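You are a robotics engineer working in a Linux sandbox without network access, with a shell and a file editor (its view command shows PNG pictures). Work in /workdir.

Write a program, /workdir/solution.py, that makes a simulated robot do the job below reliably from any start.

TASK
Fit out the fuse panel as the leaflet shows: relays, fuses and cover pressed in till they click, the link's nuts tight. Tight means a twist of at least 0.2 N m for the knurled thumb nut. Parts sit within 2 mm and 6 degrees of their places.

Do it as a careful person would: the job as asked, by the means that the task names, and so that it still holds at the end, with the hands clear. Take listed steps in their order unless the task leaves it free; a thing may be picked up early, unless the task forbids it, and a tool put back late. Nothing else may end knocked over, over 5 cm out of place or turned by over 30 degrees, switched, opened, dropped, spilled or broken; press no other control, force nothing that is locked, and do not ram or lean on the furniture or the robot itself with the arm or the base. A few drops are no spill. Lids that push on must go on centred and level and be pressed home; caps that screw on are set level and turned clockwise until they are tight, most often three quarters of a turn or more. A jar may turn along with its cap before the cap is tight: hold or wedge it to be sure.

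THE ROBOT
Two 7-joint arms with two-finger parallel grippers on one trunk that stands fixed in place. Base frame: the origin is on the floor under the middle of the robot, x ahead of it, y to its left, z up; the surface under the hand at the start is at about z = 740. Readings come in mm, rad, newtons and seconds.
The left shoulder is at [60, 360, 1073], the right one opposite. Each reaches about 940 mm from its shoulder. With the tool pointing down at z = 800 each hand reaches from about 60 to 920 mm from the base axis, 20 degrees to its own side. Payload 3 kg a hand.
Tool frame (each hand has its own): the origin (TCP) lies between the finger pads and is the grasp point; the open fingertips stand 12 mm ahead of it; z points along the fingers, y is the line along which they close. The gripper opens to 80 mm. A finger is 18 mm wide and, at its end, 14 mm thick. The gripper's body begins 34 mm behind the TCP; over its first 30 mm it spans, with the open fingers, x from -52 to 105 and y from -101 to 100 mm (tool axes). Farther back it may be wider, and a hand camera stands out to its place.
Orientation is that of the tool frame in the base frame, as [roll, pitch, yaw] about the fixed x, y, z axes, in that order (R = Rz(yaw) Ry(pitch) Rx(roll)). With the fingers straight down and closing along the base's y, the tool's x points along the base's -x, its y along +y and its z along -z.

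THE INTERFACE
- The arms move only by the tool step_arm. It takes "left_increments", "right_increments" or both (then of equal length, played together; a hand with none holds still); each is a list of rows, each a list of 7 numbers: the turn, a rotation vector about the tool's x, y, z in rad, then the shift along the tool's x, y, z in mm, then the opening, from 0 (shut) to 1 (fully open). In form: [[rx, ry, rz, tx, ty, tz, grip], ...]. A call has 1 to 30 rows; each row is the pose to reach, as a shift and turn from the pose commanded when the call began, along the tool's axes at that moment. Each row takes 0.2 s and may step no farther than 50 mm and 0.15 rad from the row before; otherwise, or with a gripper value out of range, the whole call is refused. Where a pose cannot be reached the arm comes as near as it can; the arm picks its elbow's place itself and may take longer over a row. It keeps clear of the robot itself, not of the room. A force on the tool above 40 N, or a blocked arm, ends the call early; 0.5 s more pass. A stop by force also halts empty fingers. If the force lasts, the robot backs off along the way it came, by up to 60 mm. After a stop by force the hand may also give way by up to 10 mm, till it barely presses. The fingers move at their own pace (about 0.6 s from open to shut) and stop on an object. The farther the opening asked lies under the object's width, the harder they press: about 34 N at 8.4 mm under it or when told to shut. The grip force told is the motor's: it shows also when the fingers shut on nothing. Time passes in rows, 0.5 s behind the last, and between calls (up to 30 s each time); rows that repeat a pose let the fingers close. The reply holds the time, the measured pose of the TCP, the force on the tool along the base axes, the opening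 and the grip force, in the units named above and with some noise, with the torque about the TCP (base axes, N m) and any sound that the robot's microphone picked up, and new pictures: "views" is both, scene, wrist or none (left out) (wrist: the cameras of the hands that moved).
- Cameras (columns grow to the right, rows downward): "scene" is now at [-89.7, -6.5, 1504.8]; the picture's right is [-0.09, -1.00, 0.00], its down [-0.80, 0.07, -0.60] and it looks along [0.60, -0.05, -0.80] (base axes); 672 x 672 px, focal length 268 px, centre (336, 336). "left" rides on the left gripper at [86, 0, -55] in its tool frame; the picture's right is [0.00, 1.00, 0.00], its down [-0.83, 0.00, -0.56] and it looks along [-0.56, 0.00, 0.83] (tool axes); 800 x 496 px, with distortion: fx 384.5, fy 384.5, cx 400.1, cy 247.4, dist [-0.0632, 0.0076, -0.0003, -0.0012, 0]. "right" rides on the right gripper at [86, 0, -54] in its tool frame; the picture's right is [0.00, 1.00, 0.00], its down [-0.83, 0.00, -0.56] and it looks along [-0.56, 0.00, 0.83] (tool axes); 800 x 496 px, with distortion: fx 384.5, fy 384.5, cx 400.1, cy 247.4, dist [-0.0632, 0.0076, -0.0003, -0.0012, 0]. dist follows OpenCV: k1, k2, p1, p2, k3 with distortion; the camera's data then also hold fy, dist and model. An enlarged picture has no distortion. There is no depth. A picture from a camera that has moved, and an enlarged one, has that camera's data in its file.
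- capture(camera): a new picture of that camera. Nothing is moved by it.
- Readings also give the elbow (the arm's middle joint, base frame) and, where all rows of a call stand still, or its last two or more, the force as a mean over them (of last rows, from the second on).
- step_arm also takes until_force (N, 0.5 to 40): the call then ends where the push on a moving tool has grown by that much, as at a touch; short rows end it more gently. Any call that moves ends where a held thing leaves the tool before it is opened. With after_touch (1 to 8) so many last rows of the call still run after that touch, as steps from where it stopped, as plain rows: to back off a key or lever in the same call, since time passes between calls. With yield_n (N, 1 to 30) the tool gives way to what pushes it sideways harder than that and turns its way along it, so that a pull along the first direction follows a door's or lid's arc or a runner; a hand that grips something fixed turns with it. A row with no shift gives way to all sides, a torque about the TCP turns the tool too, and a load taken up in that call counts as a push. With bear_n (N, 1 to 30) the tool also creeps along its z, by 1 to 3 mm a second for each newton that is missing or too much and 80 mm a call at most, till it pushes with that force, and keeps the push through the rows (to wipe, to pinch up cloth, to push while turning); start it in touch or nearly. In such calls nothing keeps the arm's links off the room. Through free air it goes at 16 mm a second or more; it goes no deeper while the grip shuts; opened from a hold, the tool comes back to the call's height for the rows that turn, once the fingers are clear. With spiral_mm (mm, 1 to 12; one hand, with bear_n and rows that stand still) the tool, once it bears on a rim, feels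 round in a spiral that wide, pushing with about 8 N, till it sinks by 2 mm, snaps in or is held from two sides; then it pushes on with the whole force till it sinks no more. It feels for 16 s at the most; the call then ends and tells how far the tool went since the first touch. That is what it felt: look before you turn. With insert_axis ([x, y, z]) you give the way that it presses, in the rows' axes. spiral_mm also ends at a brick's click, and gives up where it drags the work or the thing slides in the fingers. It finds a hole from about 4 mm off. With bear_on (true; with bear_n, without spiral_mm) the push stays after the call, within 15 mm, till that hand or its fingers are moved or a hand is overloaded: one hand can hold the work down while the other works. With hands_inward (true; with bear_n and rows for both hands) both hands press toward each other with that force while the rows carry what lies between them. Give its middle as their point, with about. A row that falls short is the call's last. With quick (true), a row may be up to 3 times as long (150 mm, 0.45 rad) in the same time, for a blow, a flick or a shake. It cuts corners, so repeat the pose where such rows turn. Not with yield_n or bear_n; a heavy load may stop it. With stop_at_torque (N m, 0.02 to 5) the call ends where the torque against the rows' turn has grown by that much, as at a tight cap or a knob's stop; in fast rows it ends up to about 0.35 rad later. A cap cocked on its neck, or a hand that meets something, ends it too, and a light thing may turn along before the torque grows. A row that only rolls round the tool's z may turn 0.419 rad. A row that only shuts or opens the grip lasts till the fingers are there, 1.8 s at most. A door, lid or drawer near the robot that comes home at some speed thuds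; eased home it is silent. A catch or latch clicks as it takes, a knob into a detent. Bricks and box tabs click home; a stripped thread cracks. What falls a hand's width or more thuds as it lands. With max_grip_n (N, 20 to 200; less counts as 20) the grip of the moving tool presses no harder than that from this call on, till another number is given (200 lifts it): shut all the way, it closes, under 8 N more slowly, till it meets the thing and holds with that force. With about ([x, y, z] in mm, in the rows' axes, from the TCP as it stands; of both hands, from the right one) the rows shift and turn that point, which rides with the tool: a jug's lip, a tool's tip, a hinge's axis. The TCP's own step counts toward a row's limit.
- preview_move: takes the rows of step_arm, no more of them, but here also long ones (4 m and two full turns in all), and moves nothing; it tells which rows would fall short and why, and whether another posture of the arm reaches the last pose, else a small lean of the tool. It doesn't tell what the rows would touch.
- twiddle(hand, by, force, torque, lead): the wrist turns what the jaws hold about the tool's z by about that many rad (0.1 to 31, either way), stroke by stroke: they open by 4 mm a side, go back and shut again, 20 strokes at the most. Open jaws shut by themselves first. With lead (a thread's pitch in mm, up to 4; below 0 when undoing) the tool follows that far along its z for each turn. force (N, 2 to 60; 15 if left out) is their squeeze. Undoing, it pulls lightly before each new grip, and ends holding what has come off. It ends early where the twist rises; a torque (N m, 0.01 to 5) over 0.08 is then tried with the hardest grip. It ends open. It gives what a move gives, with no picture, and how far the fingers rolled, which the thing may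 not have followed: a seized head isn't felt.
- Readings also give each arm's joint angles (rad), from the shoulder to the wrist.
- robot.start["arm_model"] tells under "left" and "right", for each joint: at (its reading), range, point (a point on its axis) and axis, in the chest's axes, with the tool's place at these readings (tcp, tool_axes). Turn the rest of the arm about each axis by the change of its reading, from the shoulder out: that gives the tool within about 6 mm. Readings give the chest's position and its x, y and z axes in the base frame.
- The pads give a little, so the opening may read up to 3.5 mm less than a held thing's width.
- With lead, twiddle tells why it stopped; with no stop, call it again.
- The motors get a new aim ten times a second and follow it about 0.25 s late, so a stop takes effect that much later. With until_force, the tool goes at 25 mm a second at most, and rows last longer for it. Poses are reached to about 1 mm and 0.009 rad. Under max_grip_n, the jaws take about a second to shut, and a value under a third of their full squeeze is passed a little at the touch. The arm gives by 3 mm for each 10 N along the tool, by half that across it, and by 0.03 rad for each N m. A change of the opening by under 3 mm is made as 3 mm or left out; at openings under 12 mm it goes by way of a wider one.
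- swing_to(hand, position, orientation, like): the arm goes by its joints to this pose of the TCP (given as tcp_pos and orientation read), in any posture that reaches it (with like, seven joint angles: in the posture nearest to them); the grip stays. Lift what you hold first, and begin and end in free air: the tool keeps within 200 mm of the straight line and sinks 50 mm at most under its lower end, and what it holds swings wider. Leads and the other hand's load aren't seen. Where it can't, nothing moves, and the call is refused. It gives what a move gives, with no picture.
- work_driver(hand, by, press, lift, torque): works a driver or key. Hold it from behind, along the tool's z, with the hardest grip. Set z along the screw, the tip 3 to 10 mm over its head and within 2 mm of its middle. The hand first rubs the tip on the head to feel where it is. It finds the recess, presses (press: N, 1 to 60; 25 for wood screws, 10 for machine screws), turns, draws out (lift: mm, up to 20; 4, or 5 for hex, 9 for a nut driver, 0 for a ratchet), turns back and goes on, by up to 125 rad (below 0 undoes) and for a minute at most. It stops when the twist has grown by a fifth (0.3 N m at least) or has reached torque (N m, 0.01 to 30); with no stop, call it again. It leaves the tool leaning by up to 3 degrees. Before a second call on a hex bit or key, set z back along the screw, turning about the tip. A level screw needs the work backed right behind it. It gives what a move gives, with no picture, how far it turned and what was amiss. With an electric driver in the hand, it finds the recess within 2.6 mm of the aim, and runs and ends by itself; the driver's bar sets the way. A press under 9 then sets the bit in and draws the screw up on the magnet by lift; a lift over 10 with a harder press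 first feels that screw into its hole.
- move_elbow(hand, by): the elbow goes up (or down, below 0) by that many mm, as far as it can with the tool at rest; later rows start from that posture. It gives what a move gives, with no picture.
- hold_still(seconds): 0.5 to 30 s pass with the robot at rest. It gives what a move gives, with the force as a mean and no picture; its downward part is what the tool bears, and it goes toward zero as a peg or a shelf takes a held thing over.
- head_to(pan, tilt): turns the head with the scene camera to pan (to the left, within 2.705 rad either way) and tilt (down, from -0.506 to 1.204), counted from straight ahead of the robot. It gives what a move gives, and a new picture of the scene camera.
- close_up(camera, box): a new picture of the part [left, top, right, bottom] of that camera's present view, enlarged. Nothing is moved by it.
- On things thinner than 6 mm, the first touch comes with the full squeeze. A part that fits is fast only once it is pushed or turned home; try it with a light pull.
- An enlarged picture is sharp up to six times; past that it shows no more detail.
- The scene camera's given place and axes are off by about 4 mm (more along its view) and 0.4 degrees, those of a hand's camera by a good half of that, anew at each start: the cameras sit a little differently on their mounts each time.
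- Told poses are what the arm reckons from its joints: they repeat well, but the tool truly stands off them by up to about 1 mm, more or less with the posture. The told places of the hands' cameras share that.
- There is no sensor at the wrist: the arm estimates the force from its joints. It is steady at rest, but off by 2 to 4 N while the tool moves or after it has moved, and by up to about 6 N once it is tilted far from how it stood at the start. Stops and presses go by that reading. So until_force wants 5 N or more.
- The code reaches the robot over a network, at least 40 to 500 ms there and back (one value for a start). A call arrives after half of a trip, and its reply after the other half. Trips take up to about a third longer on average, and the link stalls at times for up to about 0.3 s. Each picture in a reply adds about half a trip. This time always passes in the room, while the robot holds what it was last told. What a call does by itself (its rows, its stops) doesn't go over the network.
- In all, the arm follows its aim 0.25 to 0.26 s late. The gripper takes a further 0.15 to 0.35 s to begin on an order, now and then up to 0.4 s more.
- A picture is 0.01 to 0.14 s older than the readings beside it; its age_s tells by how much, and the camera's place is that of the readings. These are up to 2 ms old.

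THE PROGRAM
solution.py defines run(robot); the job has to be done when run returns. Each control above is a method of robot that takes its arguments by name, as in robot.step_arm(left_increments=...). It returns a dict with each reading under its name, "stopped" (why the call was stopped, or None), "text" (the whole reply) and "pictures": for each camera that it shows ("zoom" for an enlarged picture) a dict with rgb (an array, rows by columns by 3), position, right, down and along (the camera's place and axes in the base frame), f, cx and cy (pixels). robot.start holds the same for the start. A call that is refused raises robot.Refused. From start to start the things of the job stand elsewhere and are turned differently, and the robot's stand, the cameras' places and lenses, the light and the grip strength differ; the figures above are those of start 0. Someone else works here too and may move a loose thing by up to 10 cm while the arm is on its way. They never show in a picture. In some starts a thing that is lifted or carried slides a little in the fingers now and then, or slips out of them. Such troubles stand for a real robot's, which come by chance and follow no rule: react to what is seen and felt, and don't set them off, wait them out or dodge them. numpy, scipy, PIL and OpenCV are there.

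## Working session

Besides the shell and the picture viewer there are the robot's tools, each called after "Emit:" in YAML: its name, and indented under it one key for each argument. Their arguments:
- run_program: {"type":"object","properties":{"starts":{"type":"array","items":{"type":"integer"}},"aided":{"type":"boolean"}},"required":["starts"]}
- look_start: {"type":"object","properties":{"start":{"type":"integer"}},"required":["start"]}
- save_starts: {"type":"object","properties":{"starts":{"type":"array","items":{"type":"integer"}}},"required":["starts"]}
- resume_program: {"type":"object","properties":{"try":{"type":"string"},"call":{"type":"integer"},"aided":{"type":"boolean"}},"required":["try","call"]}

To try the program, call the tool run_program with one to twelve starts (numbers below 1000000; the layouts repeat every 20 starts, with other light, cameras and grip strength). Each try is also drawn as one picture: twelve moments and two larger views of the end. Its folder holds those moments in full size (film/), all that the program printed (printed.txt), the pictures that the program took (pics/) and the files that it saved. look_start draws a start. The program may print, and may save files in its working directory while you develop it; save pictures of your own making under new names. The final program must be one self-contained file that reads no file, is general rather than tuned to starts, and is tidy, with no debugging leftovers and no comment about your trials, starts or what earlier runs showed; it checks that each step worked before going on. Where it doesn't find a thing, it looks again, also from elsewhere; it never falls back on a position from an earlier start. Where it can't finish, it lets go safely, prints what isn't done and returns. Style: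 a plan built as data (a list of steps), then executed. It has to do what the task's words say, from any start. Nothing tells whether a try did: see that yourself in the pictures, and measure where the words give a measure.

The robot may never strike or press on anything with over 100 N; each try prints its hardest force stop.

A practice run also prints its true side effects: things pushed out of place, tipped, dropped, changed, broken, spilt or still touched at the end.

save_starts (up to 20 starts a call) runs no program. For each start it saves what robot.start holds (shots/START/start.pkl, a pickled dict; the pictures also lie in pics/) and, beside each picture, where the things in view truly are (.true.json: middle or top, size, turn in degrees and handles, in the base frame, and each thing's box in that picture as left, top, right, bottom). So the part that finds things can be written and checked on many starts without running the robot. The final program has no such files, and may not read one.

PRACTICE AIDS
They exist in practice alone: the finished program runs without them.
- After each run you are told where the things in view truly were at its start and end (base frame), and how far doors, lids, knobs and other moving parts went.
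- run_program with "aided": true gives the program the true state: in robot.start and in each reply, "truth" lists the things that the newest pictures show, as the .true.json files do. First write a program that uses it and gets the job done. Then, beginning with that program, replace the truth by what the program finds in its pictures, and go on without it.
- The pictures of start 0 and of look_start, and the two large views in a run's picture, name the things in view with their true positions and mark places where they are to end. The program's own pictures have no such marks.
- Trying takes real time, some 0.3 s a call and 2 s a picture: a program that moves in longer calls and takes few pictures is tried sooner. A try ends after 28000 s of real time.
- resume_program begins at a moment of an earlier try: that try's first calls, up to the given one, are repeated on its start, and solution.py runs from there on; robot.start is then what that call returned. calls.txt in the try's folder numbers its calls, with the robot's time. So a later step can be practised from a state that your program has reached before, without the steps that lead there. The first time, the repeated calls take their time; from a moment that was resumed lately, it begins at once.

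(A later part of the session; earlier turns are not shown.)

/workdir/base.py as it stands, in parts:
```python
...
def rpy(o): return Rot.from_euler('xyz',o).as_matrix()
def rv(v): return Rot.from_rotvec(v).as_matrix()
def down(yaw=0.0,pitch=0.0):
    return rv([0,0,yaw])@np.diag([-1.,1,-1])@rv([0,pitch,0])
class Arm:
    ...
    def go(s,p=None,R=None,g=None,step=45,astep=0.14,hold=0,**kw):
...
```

View /workdir/v/m4.png

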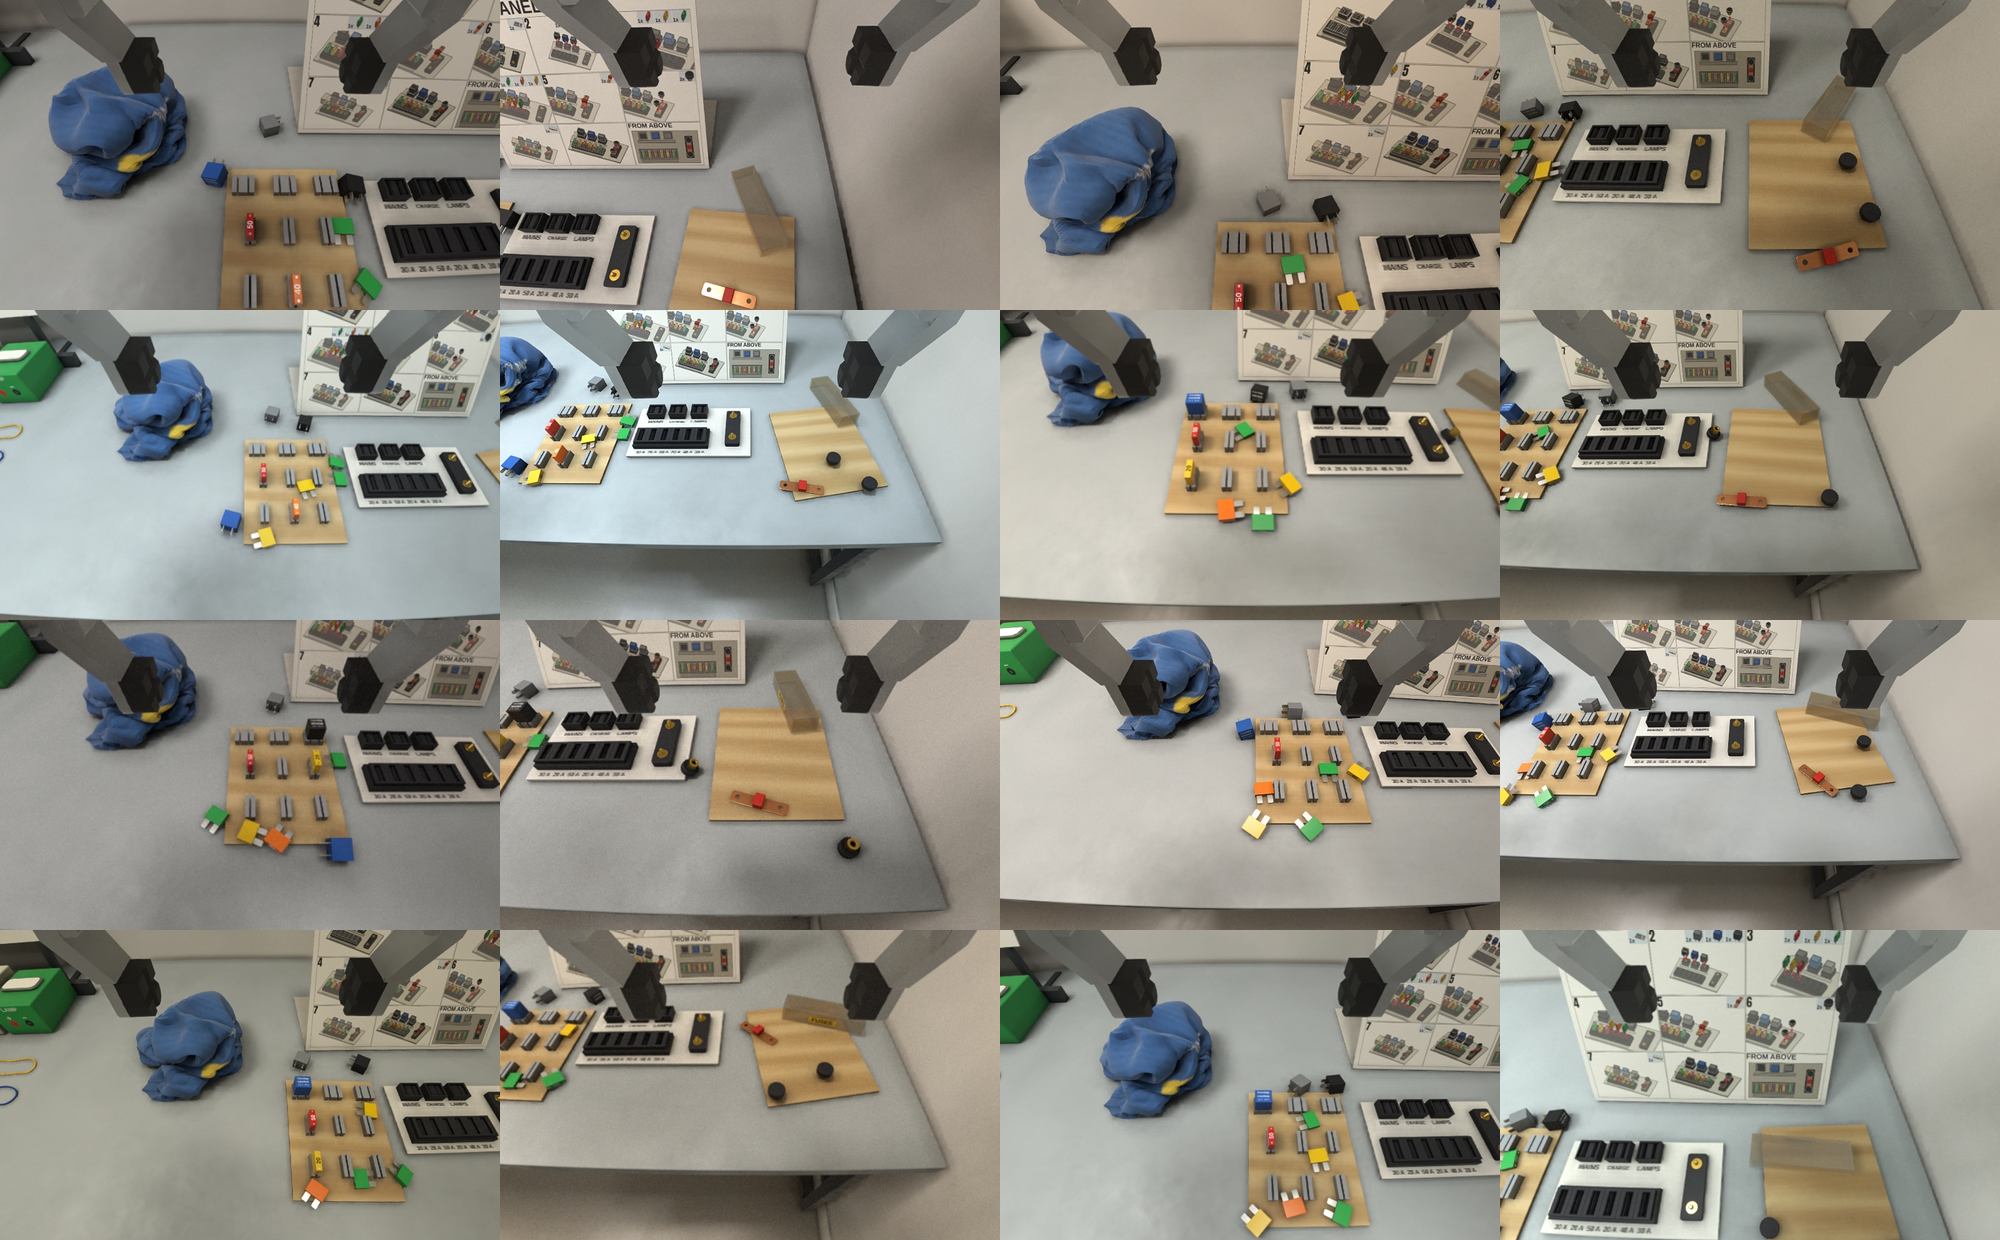

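View /workdir/v/m12.png

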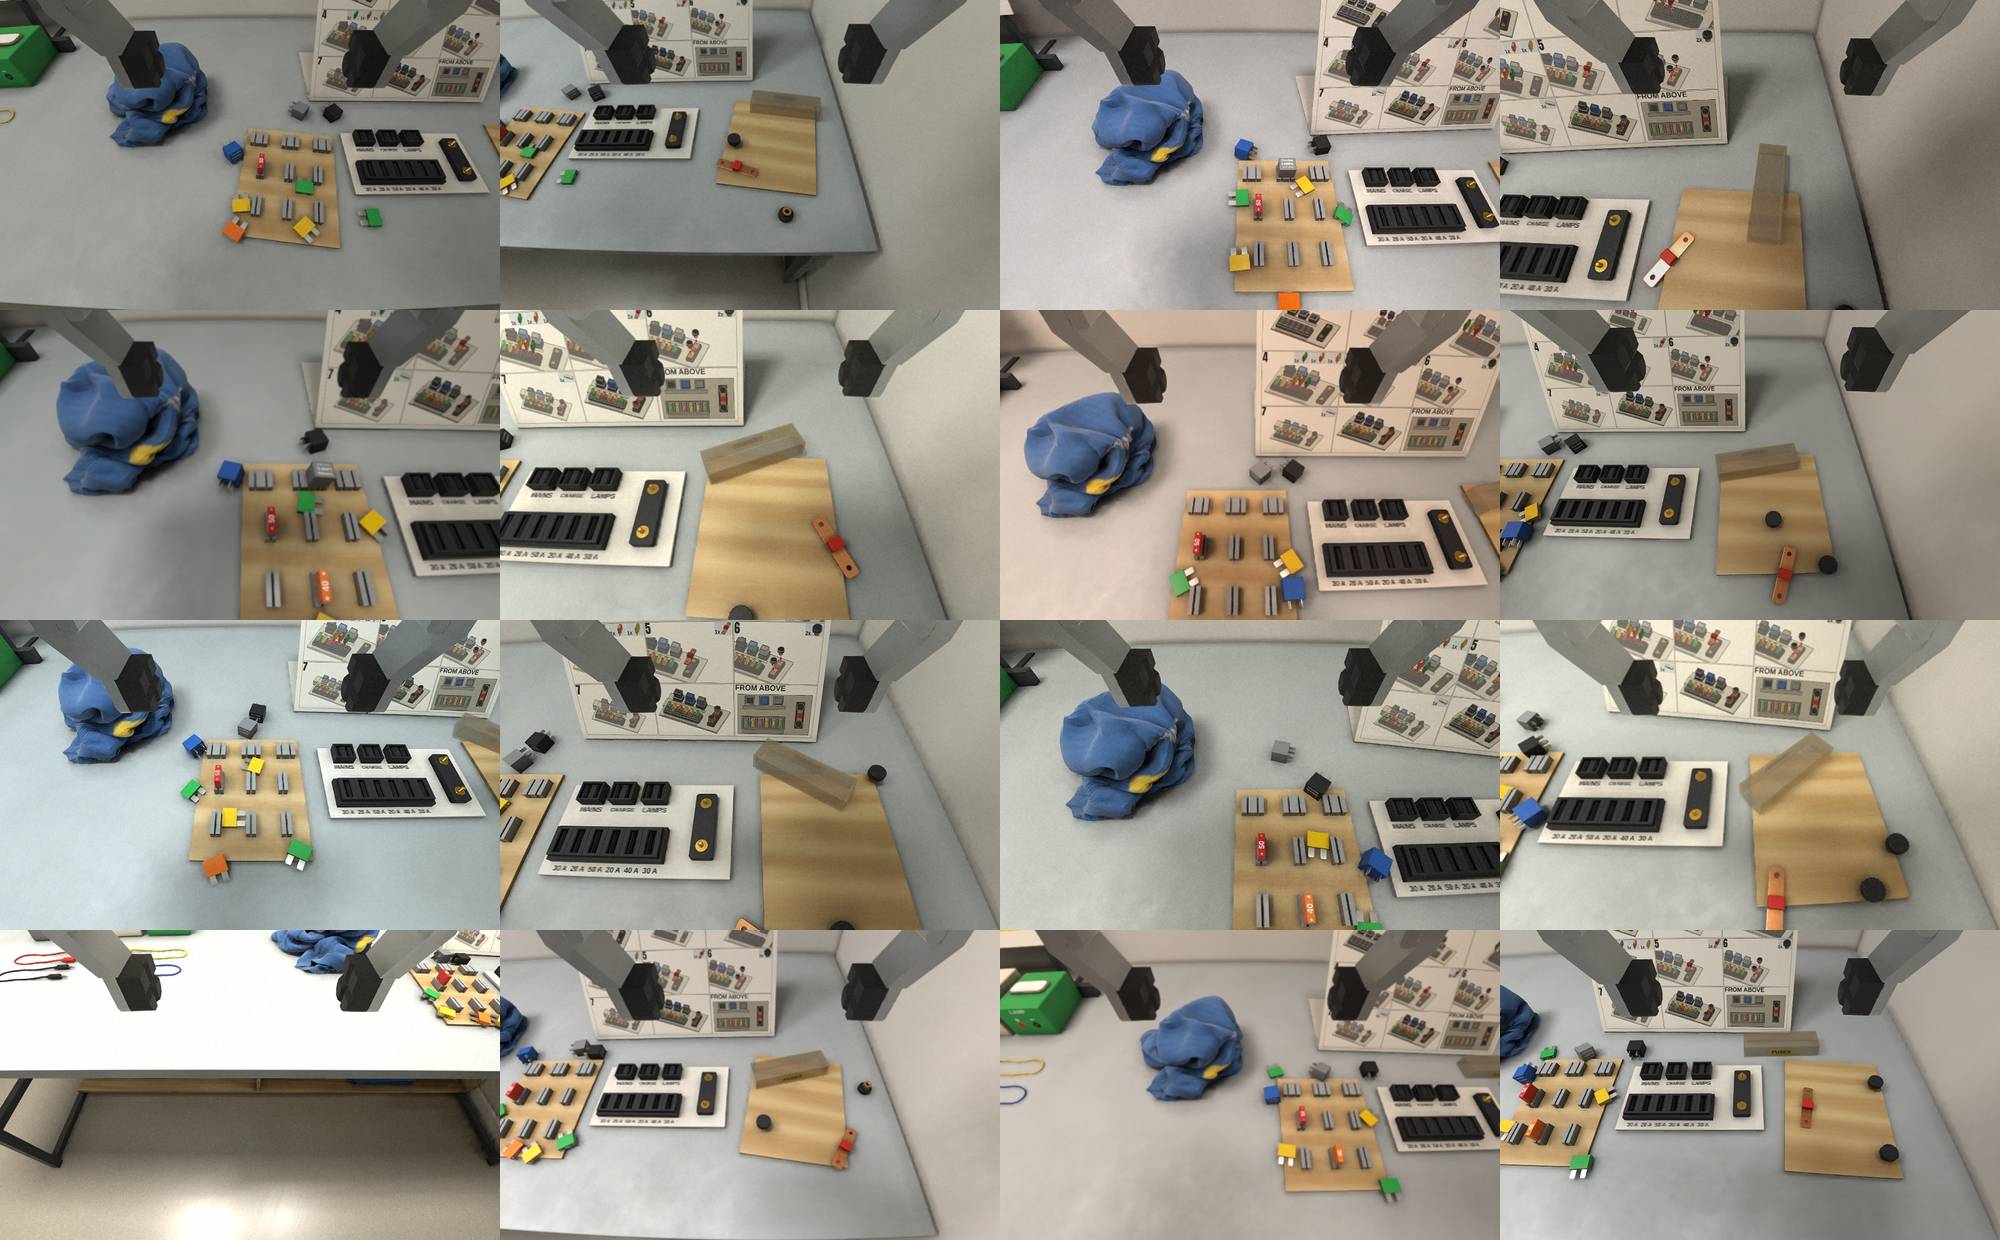

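```bash
cd /workdir; cat > e1.py <<'EOF'
def pr(P,X):
    d=np.array(X)-P['position'];z=d@P['along'];return P['cx']+P['f']*(d@P['right'])/z,P['cy']+P['f']*(d@P['down'])/z
def run(robot):
    L=Arm(robot,'left');R=Arm(robot,'right')
    R.go([450,-400,1100])
    o=robot.head_to(pan=0.0,tilt=0.5)
    P=o['pictures']['scene'];C=P['position']
    p=np.array([520,60,1080.])
    v=(p+[0,0,50]-C);v/=np.linalg.norm(v)
    out=[]
    for name,g in (('y',0.4),('x',1.0),('x',0.0),('-x',0.4)):
        z=np.cross([0,1,0],v);z/=np.linalg.norm(z)
        if z[2]>0:z=-z
        if name=='y': y=v;x=np.cross(y,z)
        elif name=='x': x=-v;y=np.cross(z,x)
        else: x=v;y=np.cross(z,x)
        Rm=np.c_[x,y,z]
        if name=='-x': L.go(p,L.R@rv([0,0,-1.5]))
        o=L.go(p,Rm,g,hold=4)
        print(name,o['left_tcp_pos'],o['left_joint angles'])
        u,w=pr(P,p-60*z)
        q=robot.close_up(camera='scene',box=[int(u-56),int(w-56),int(u+56),int(w+56)])
        out.append((o['left_tcp_pos'],o['left_orientation'],q['pictures']['zoom']))
    pickle.dump(out,open('grip.pkl','wb'))
EOF
cat base.py e1.py > solution.py
```

```text
(no output)
```

Emit:
run_program:
  starts: [0]

```text
start 0: the program ran to its end; ended at 22 s after 11 calls; force stops 0; side effects: none; picture: runs/004_start0/film.png
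truly, at the start (base frame, mm): copper battery link middle [517.0, -287.0, 752.0], turned -106.0 degrees; black plug-in relay middle [742.0, 30.0, 752.0], turned 131.0 degrees; blue plug-in relay middle [505.0, 130.0, 758.0], turned -51.0 degrees; grey plug-in relay middle [716.0, 177.0, 758.0], turned -164.0 degrees; green blade fuse middle [642.0, 65.0, 750.0], turned -95.0 degrees; yellow blade fuse middle [497.0, 194.0, 750.0], turned 180.0 degrees; red blade fuse middle [620.0, 203.0, 764.0], turned -90.0 degrees; yellow blade fuse middle [655.0, 130.0, 750.0], turned 63.0 degrees; orange blade fuse middle [550.0, 153.0, 764.0], turned -90.0 degrees; green blade fuse middle [643.0, 236.0, 750.0], turned 101.0 degrees; knurled thumb nut middle [494.0, -423.0, 757.0], turned -173.0 degrees; knurled thumb nut middle [591.0, -319.0, 757.0], turned 115.0 degrees; clear fuse cover middle [689.0, -405.0, 761.0], turned -53.0 degrees; fuse rack board middle [610.0, 153.0, 750.0], turned -90.0 degrees; fuse panel plate middle [630.0, -90.0, 755.0], turned -90.0 degrees; link parts board middle [600.0, -376.0, 743.0], turned -89.0 degrees
truly, at the end (base frame, mm): copper battery link middle [517.0, -287.0, 752.0], turned -106.0 degrees; black plug-in relay middle [742.0, 30.0, 752.0], turned 131.0 degrees; blue plug-in relay middle [505.0, 130.0, 758.0], turned -51.0 degrees; grey plug-in relay middle [716.0, 177.0, 758.0], turned -164.0 degrees; green blade fuse middle [642.0, 65.0, 750.0], turned -95.0 degrees; yellow blade fuse middle [497.0, 194.0, 750.0], turned 180.0 degrees; red blade fuse middle [620.0, 203.0, 764.0], turned -90.0 degrees; yellow blade fuse middle [655.0, 130.0, 750.0], turned 63.0 degrees; orange blade fuse middle [550.0, 153.0, 764.0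], turned -90.0 degrees; green blade fuse middle [643.0, 236.0, 750.0], turned 101.0 degrees; knurled thumb nut middle [494.0, -423.0, 757.0], turned -173.0 degrees; knurled thumb nut middle [591.0, -319.0, 757.0], turned 115.0 degrees; clear fuse cover middle [689.0, -405.0, 761.0], turned -53.0 degrees; fuse rack board middle [610.0, 153.0, 750.0], turned -90.0 degrees; fuse panel plate middle [630.0, -90.0, 755.0], turned -90.0 degrees; link parts board middle [600.0, -376.0, 743.0], turned -89.0 degrees
y [520.0, 60.5, 1080.1] [0.281, 0.353, 0.225, 1.56, 0.211, 1.77, -0.991]
x [520.3, 59.8, 1079.8] [0.424, 0.351, 0.058, 1.552, 0.253, 1.782, 0.552]
x [520.3, 59.8, 1079.8] [0.424, 0.351, 0.056, 1.552, 0.253, 1.782, 0.552]
-x [520.0, 60.3, 1079.0] [1.253, 1.59, -2.119, 1.408, 1.529, 2.707, 2.072]
```

```bash
cd /workdir; cat > t1.py <<'EOF'
from base import *
out=pickle.load(open('runs/004_start0/grip.pkl','rb'))
ims=[]
for k,(p,o,P) in enumerate(out):
    R=rpy(o);p=np.array(p)
    # resample into the tool plane through the TCP
    a=np.arange(-140,140,0.35);b=np.arange(-190,30,0.35)
    A,B=np.meshgrid(a,b)
    ax=R[:,0] if k==0 else R[:,1]
    X=p+A[...,None]*ax+B[...,None]*R[:,2]
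    d=X-P['position'];z=d@P['along']
    u=P['cx']+P['f']*(d@P['right'])/z;v=P['cy']+P['f']*(d@P['down'])/z
    im=cv2.remap(P['rgb'],u.astype('f4'),v.astype('f4'),cv2.INTER_CUBIC)
    im=(255*(im/255.)**0.7).astype('u1')
    for t in range(-140,141,20):
        x=int((t+140)/0.35);im[:,min(x,799)]=im[:,min(x,799)]//2+np.array([127,0,0],'u1');cv2.putText(im,str(t),(x,12),0,0.4,(255,0,0))
    for t in range(-180,31,20):
        y=int((t+190)/0.35);im[y]=im[y]//2+np.array([127,0,0],'u1');cv2.putText(im,str(t),(0,y),0,0.4,(255,0,0))
    ims.append(im)
cv2.imwrite('v/a.png',np.vstack([np.hstack(ims[:2]),np.hstack(ims[2:])])[...,::-1])
EOF
python3 t1.py
```

```text
(no output)
```

View /workdir/v/a.png

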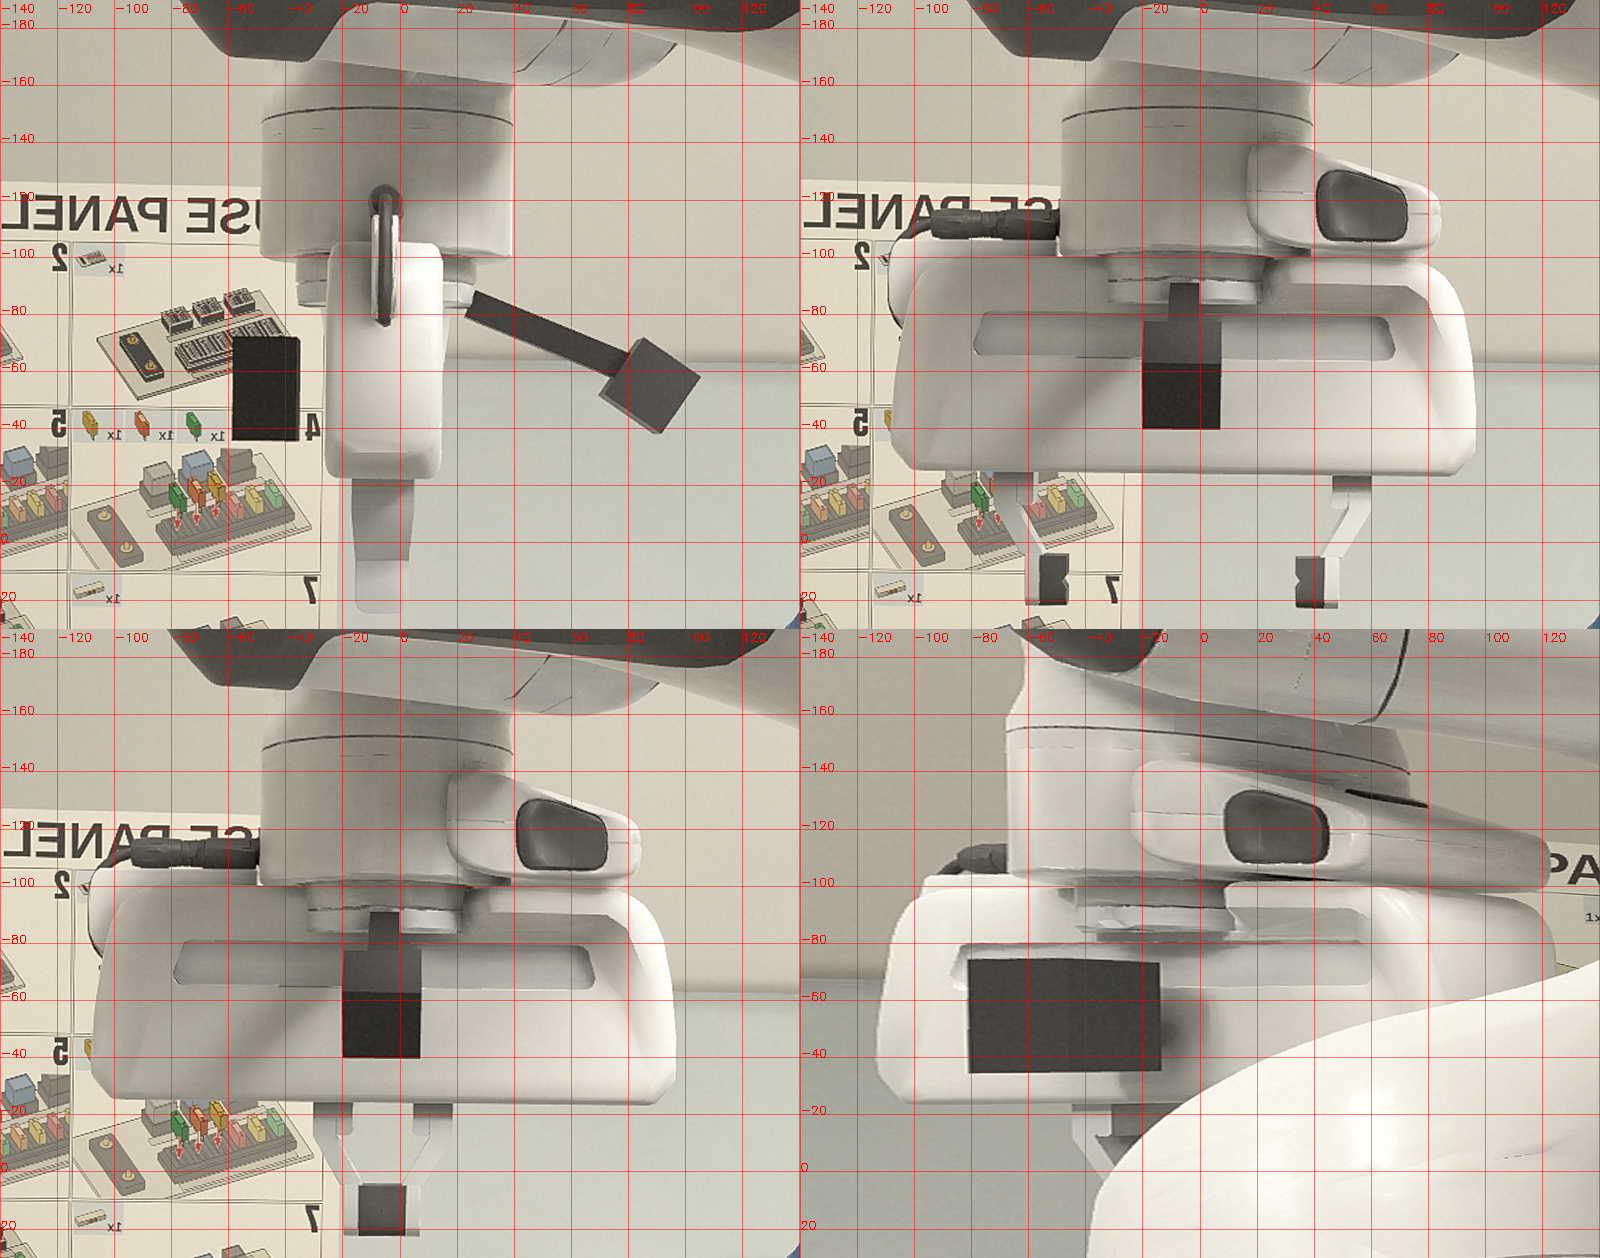

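```bash
cd /workdir
cat >> base.py <<'EOF'
def pr(P,X):
    d=np.array(X)-P['position'];z=d@P['along'];return np.stack([P['cx']+P['f']*(d@P['right'])/z,P['cy']+P['f']*(d@P['down'])/z],-1)
def look(A,X,yaw,pitch,dist,size,out,tag,off=0.0):
    R=down(yaw,pitch)
    a=np.arcsin(0.56)-off
    p=np.array(X)-R@(np.array([86,0,-55])+dist*np.array([-np.sin(a),0,np.cos(a)]))
    if np.linalg.norm(p[:2]-A.p[:2])>120: A.go(np.r_[A.p[:2],max(A.p[2],900)]);A.go(np.r_[p[:2],max(p[2],900)],R)
    o=A.go(p,R,hold=3)
    f=384.5;u=400;v=247-f*np.tan(off)
    h=f*size/dist/2
    q=A.r.close_up(camera=A.h,box=[int(u-h*1.6),int(max(0,v-h)),int(u+h*1.6),int(v+h)])
    out.append(dict(tag=tag,hand=A.h,p=q.get(A.h+'_tcp_pos',o[A.h+'_tcp_pos']),o=o[A.h+'_orientation'],q=o[A.h+'_joint angles'],P=q['pictures']['zoom']))
    print(tag,np.round(p),o[A.h+'_tcp_pos'],o[A.h+'_joint angles'],q['text'])
EOF
cat > e1.py <<'EOF'
def run(robot):
    L=Arm(robot,'left');R=Arm(robot,'right');out=[]
    R.go([450,-400,1000])
    for y,p in ((0,0),(-1.2,0),(-2.3,-0.3),(-2.3,0.5)): look(L,[505,130,758],y,p,170,55,out,'relay')
    for y,p in ((-2.3,0),(-1.2,0),(0,0.5)): look(L,[655,130,750],y,p,170,55,out,'fuse')
    for y,p in ((0,0),(-1.57,-0.3)): look(L,[620,203,764],y,p,180,55,out,'red')
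    for y,p in ((0,0.4),(-1.57,0.)): look(L,[610,153,750],y,p,280,250,out,'rack')
    for y,p in ((-1.0,0.),(0,0.)): look(L,[630,-90,750],y,p,240,200,out,'panel')
    L.go([450,300,1000],down())
    for y,p in ((0,0.4),(0.9,0.0),(-0.9,0.0),(1.57,0.3)): look(R,[630,-90,750],y,p,240,180,out,'panel')
    for y,p in ((0,0.3),(1.57,0.0)): look(R,[670,-50,760],y,p,170,70,out,'sock')
    for y,p in ((0,0.3),(1.57,0.0)): look(R,[610,-50,760],y,p,170,70,out,'slot')
    for y,p in ((0,0.3),(1.57,-0.2)): look(R,[630,-180,760],y,p,170,100,out,'stud')
    for y,p in ((0,0.4),(1.57,-0.3)): look(R,[517,-287,752],y,p,190,90,out,'link')
    for y,p in ((0,0.4),(0.5,-0.6)): look(R,[591,-319,757],y,p,190,50,out,'nut')
    for y,p in ((0.6,0.4),(0.6,-0.3),(-0.5,0.0)): look(R,[689,-405,761],y,p,210,130,out,'cover')
    pickle.dump(out,open('geo.pkl','wb'))
EOF
cat base.py e1.py > solution.py
```

```text
(no output)
```

Emit:
run_program:
  starts: [0]
  aided: true

```text
start 0: the program ran to its end; ended at 130 s after 75 calls; force stops 0; side effects: none; picture: runs/005_start0/film.png
truly, at the start (base frame, mm): copper battery link middle [517.0, -287.0, 752.0], turned -106.0 degrees; black plug-in relay middle [742.0, 30.0, 752.0], turned 131.0 degrees; blue plug-in relay middle [505.0, 130.0, 758.0], turned -51.0 degrees; grey plug-in relay middle [716.0, 177.0, 758.0], turned -164.0 degrees; green blade fuse middle [642.0, 65.0, 750.0], turned -95.0 degrees; yellow blade fuse middle [497.0, 194.0, 750.0], turned 180.0 degrees; red blade fuse middle [620.0, 203.0, 764.0], turned -90.0 degrees; yellow blade fuse middle [655.0, 130.0, 750.0], turned 63.0 degrees; orange blade fuse middle [550.0, 153.0, 764.0], turned -90.0 degrees; green blade fuse middle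 [643.0, 236.0, 750.0], turned 101.0 degrees; knurled thumb nut middle [494.0, -423.0, 757.0], turned -173.0 degrees; knurled thumb nut middle [591.0, -319.0, 757.0], turned 115.0 degrees; clear fuse cover middle [689.0, -405.0, 761.0], turned -53.0 degrees; fuse rack board middle [610.0, 153.0, 750.0], turned -90.0 degrees; fuse panel plate middle [630.0, -90.0, 755.0], turned -90.0 degrees; link parts board middle [600.0, -376.0, 743.0], turned -89.0 degrees
truly, at the end (base frame, mm): copper battery link middle [517.0, -287.0, 752.0], turned -106.0 degrees; black plug-in relay middle [742.0, 30.0, 752.0], turned 131.0 degrees; blue plug-in relay middle [505.0, 130.0, 758.0], turned -51.0 degrees; grey plug-in relay middle [716.0, 177.0, 758.0], turned -164.0 degrees; green blade fuse middle [642.0, 65.0, 750.0], turned -95.0 degrees; yellow blade fuse middle [497.0, 194.0, 750.0], turned 180.0 degrees; red blade fuse middle [620.0, 203.0, 764.0], turned -90.0 degrees; yellow blade fuse middle [655.0, 130.0, 750.0], turned 63.0 degrees; orange blade fuse middle [550.0, 153.0, 764.0], turned -90.0 degrees; green blade fuse middle [643.0, 236.0, 750.0], turned 101.0 degrees; knurled thumb nut middle [494.0, -423.0, 757.0], turned -173.0 degrees; knurled thumb nut middle [591.0, -319.0, 757.0], turned 115.0 degrees; clear fuse cover middle [689.0, -405.0, 761.0], turned -53.0 degrees; link parts board middle [600.0, -376.0, 743.0], turned -89.0 degrees; fuse panel leaflet middle [888.0, -142.0, 873.0], turned -90.0 degrees; fuse rack board middle [610.0, 153.0, 750.0], turned -90.0 degrees
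] [599.7, -51.8, 893.8] [0.592, 0.443, -0.077, 1.943, 0.052, 0.757, 1.379] 1.67 times; it has an f, cx and cy of its own
panel [630. -94. 902.] [630.0, -93.3, 901.9] [0.318, 0.529, 0.209, 1.763, -0.428, 1.049, -0.815] 1.67 times; it has an f, cx and cy of its own
sock [687. -50. 845.] [686.5, -50.0, 845.1] [0.377, 0.913, 0.077, 1.22, 0.068, 1.283, 0.403] 3.11 times; it has an f, cx and cy of its own
sock [670. -59. 846.] [670.3, -58.7, 846.2] [0.211, 0.703, 0.283, 1.67, -0.251, 0.803, -0.965] 3.11 times; it has an f, cx and cy of its own
slot [627. -50. 845.] [626.8, -49.9, 845.0] [0.412, 0.723, 0.068, 1.564, 0.098, 1.124, 0.415] 3.11 times; it has an f, cx and cy of its own
slot [610. -59. 846.] [609.8, -59.0, 846.3] [0.22, 0.565, 0.295, 1.918, -0.253, 0.691, -0.901] 3.11 times; it has an f, cx and cy of its own
stud [ 647. -180.  845.] [646.5, -179.5, 844.6] [0.23, 0.642, 0.054, 1.702, 0.058, 1.086, 0.237] 2.15 times; it has an f, cx and cy of its own
stud [ 630. -206.  842.] [630.2, -205.7, 842.3] [-0.202, 0.504, 0.436, 2.103, -0.023, 0.539, -1.37] 2.15 times; it has an f, cx and cy of its own
link [ 538. -287.  854.] [538.4, -286.6, 854.5] [-0.031, 0.365, 0.169, 2.149, -0.007, 1.03, 0.143] 2.69 times; it has an f, cx and cy of its own
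link [ 517. -337.  844.] [517.5, -336.5, 844.1] [-0.534, 0.225, 0.527, 2.519, 0.424, 0.471, -1.972] 2.69 times; it has an f, cx and cy of its own
nut [ 612. -319.  859.] [612.3, -318.9, 859.2] [-0.003, 0.52, 0.077, 1.864, -0.016, 1.154, 0.075] 4.92 times; it has an f, cx and cy of its own
STOP stopped in row 8 (right hand): the arm was blocked (forearm on something outside); the commanded pose is now the measured one
nut [ 525. -355.  830.] [541.3, -331.9, 835.0] [-0.665, 0.356, 0.752, 2.625, 0.508, -0.127, -0.916] 4.92 times; it has an f, cx and cy of its own
cover [ 703. -395.  883.] [703.3, -395.3, 882.8] [-0.279, 0.742, 0.372, 1.477, -0.466, 1.351, -0.358] 2.04 times; it has an f, cx and cy of its own
STOP stopped in row 3 (right hand): the arm was blocked; the commanded pose is now the measured one
cover [ 635. -442.  865.] [688.2, -402.6, 876.8] [-0.38, 0.632, 0.408, 1.698, -0.428, 1.107, -0.384] 2.04 times; it has an f, cx and cy of its own
STOP stopped in row 2 (right hand): the arm was blocked (forearm on something outside); the commanded pose is now the measured one
cover [ 661. -390.  880.] [687.0, -401.9, 875.8] [-0.377, 0.627, 0.401, 1.707, -0.412, 1.098, -0.333] 2.04 times; it has an f, cx and cy of its own
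```

```bash
cd /workdir; cat > t1.py <<'EOF'
from base import *
out=pickle.load(open('runs/005_start0/geo.pkl','rb'))
def sheet(idx,name,crop=None):
    ims=[]
    for i in idx:
        im=out[i]['P']['rgb'][::-1,::-1].copy()
        im=(255*(im/255.)**0.75).astype('u1')
        im=cv2.resize(im,(800,499))
        if crop: im=im[:,400-crop:400+crop].copy()
        cv2.putText(im,'%d %s'%(i,out[i]['tag']),(5,20),0,0.7,(255,0,0),2);ims.append(im)
    n=1600//ims[0].shape[1]
    while len(ims)%n: ims.append(ims[0]*0)
    cv2.imwrite(name,np.vstack([np.hstack(ims[i:i+n]) for i in range(0,len(ims),n)])[...,::-1])
sheet(range(9),'v/a.png',266)
sheet(range(17,23),'v/b.png')
sheet([9,23,24,25,26,27],'v/c.png')
EOF
python3 t1.py
```

```text
(no output)
```

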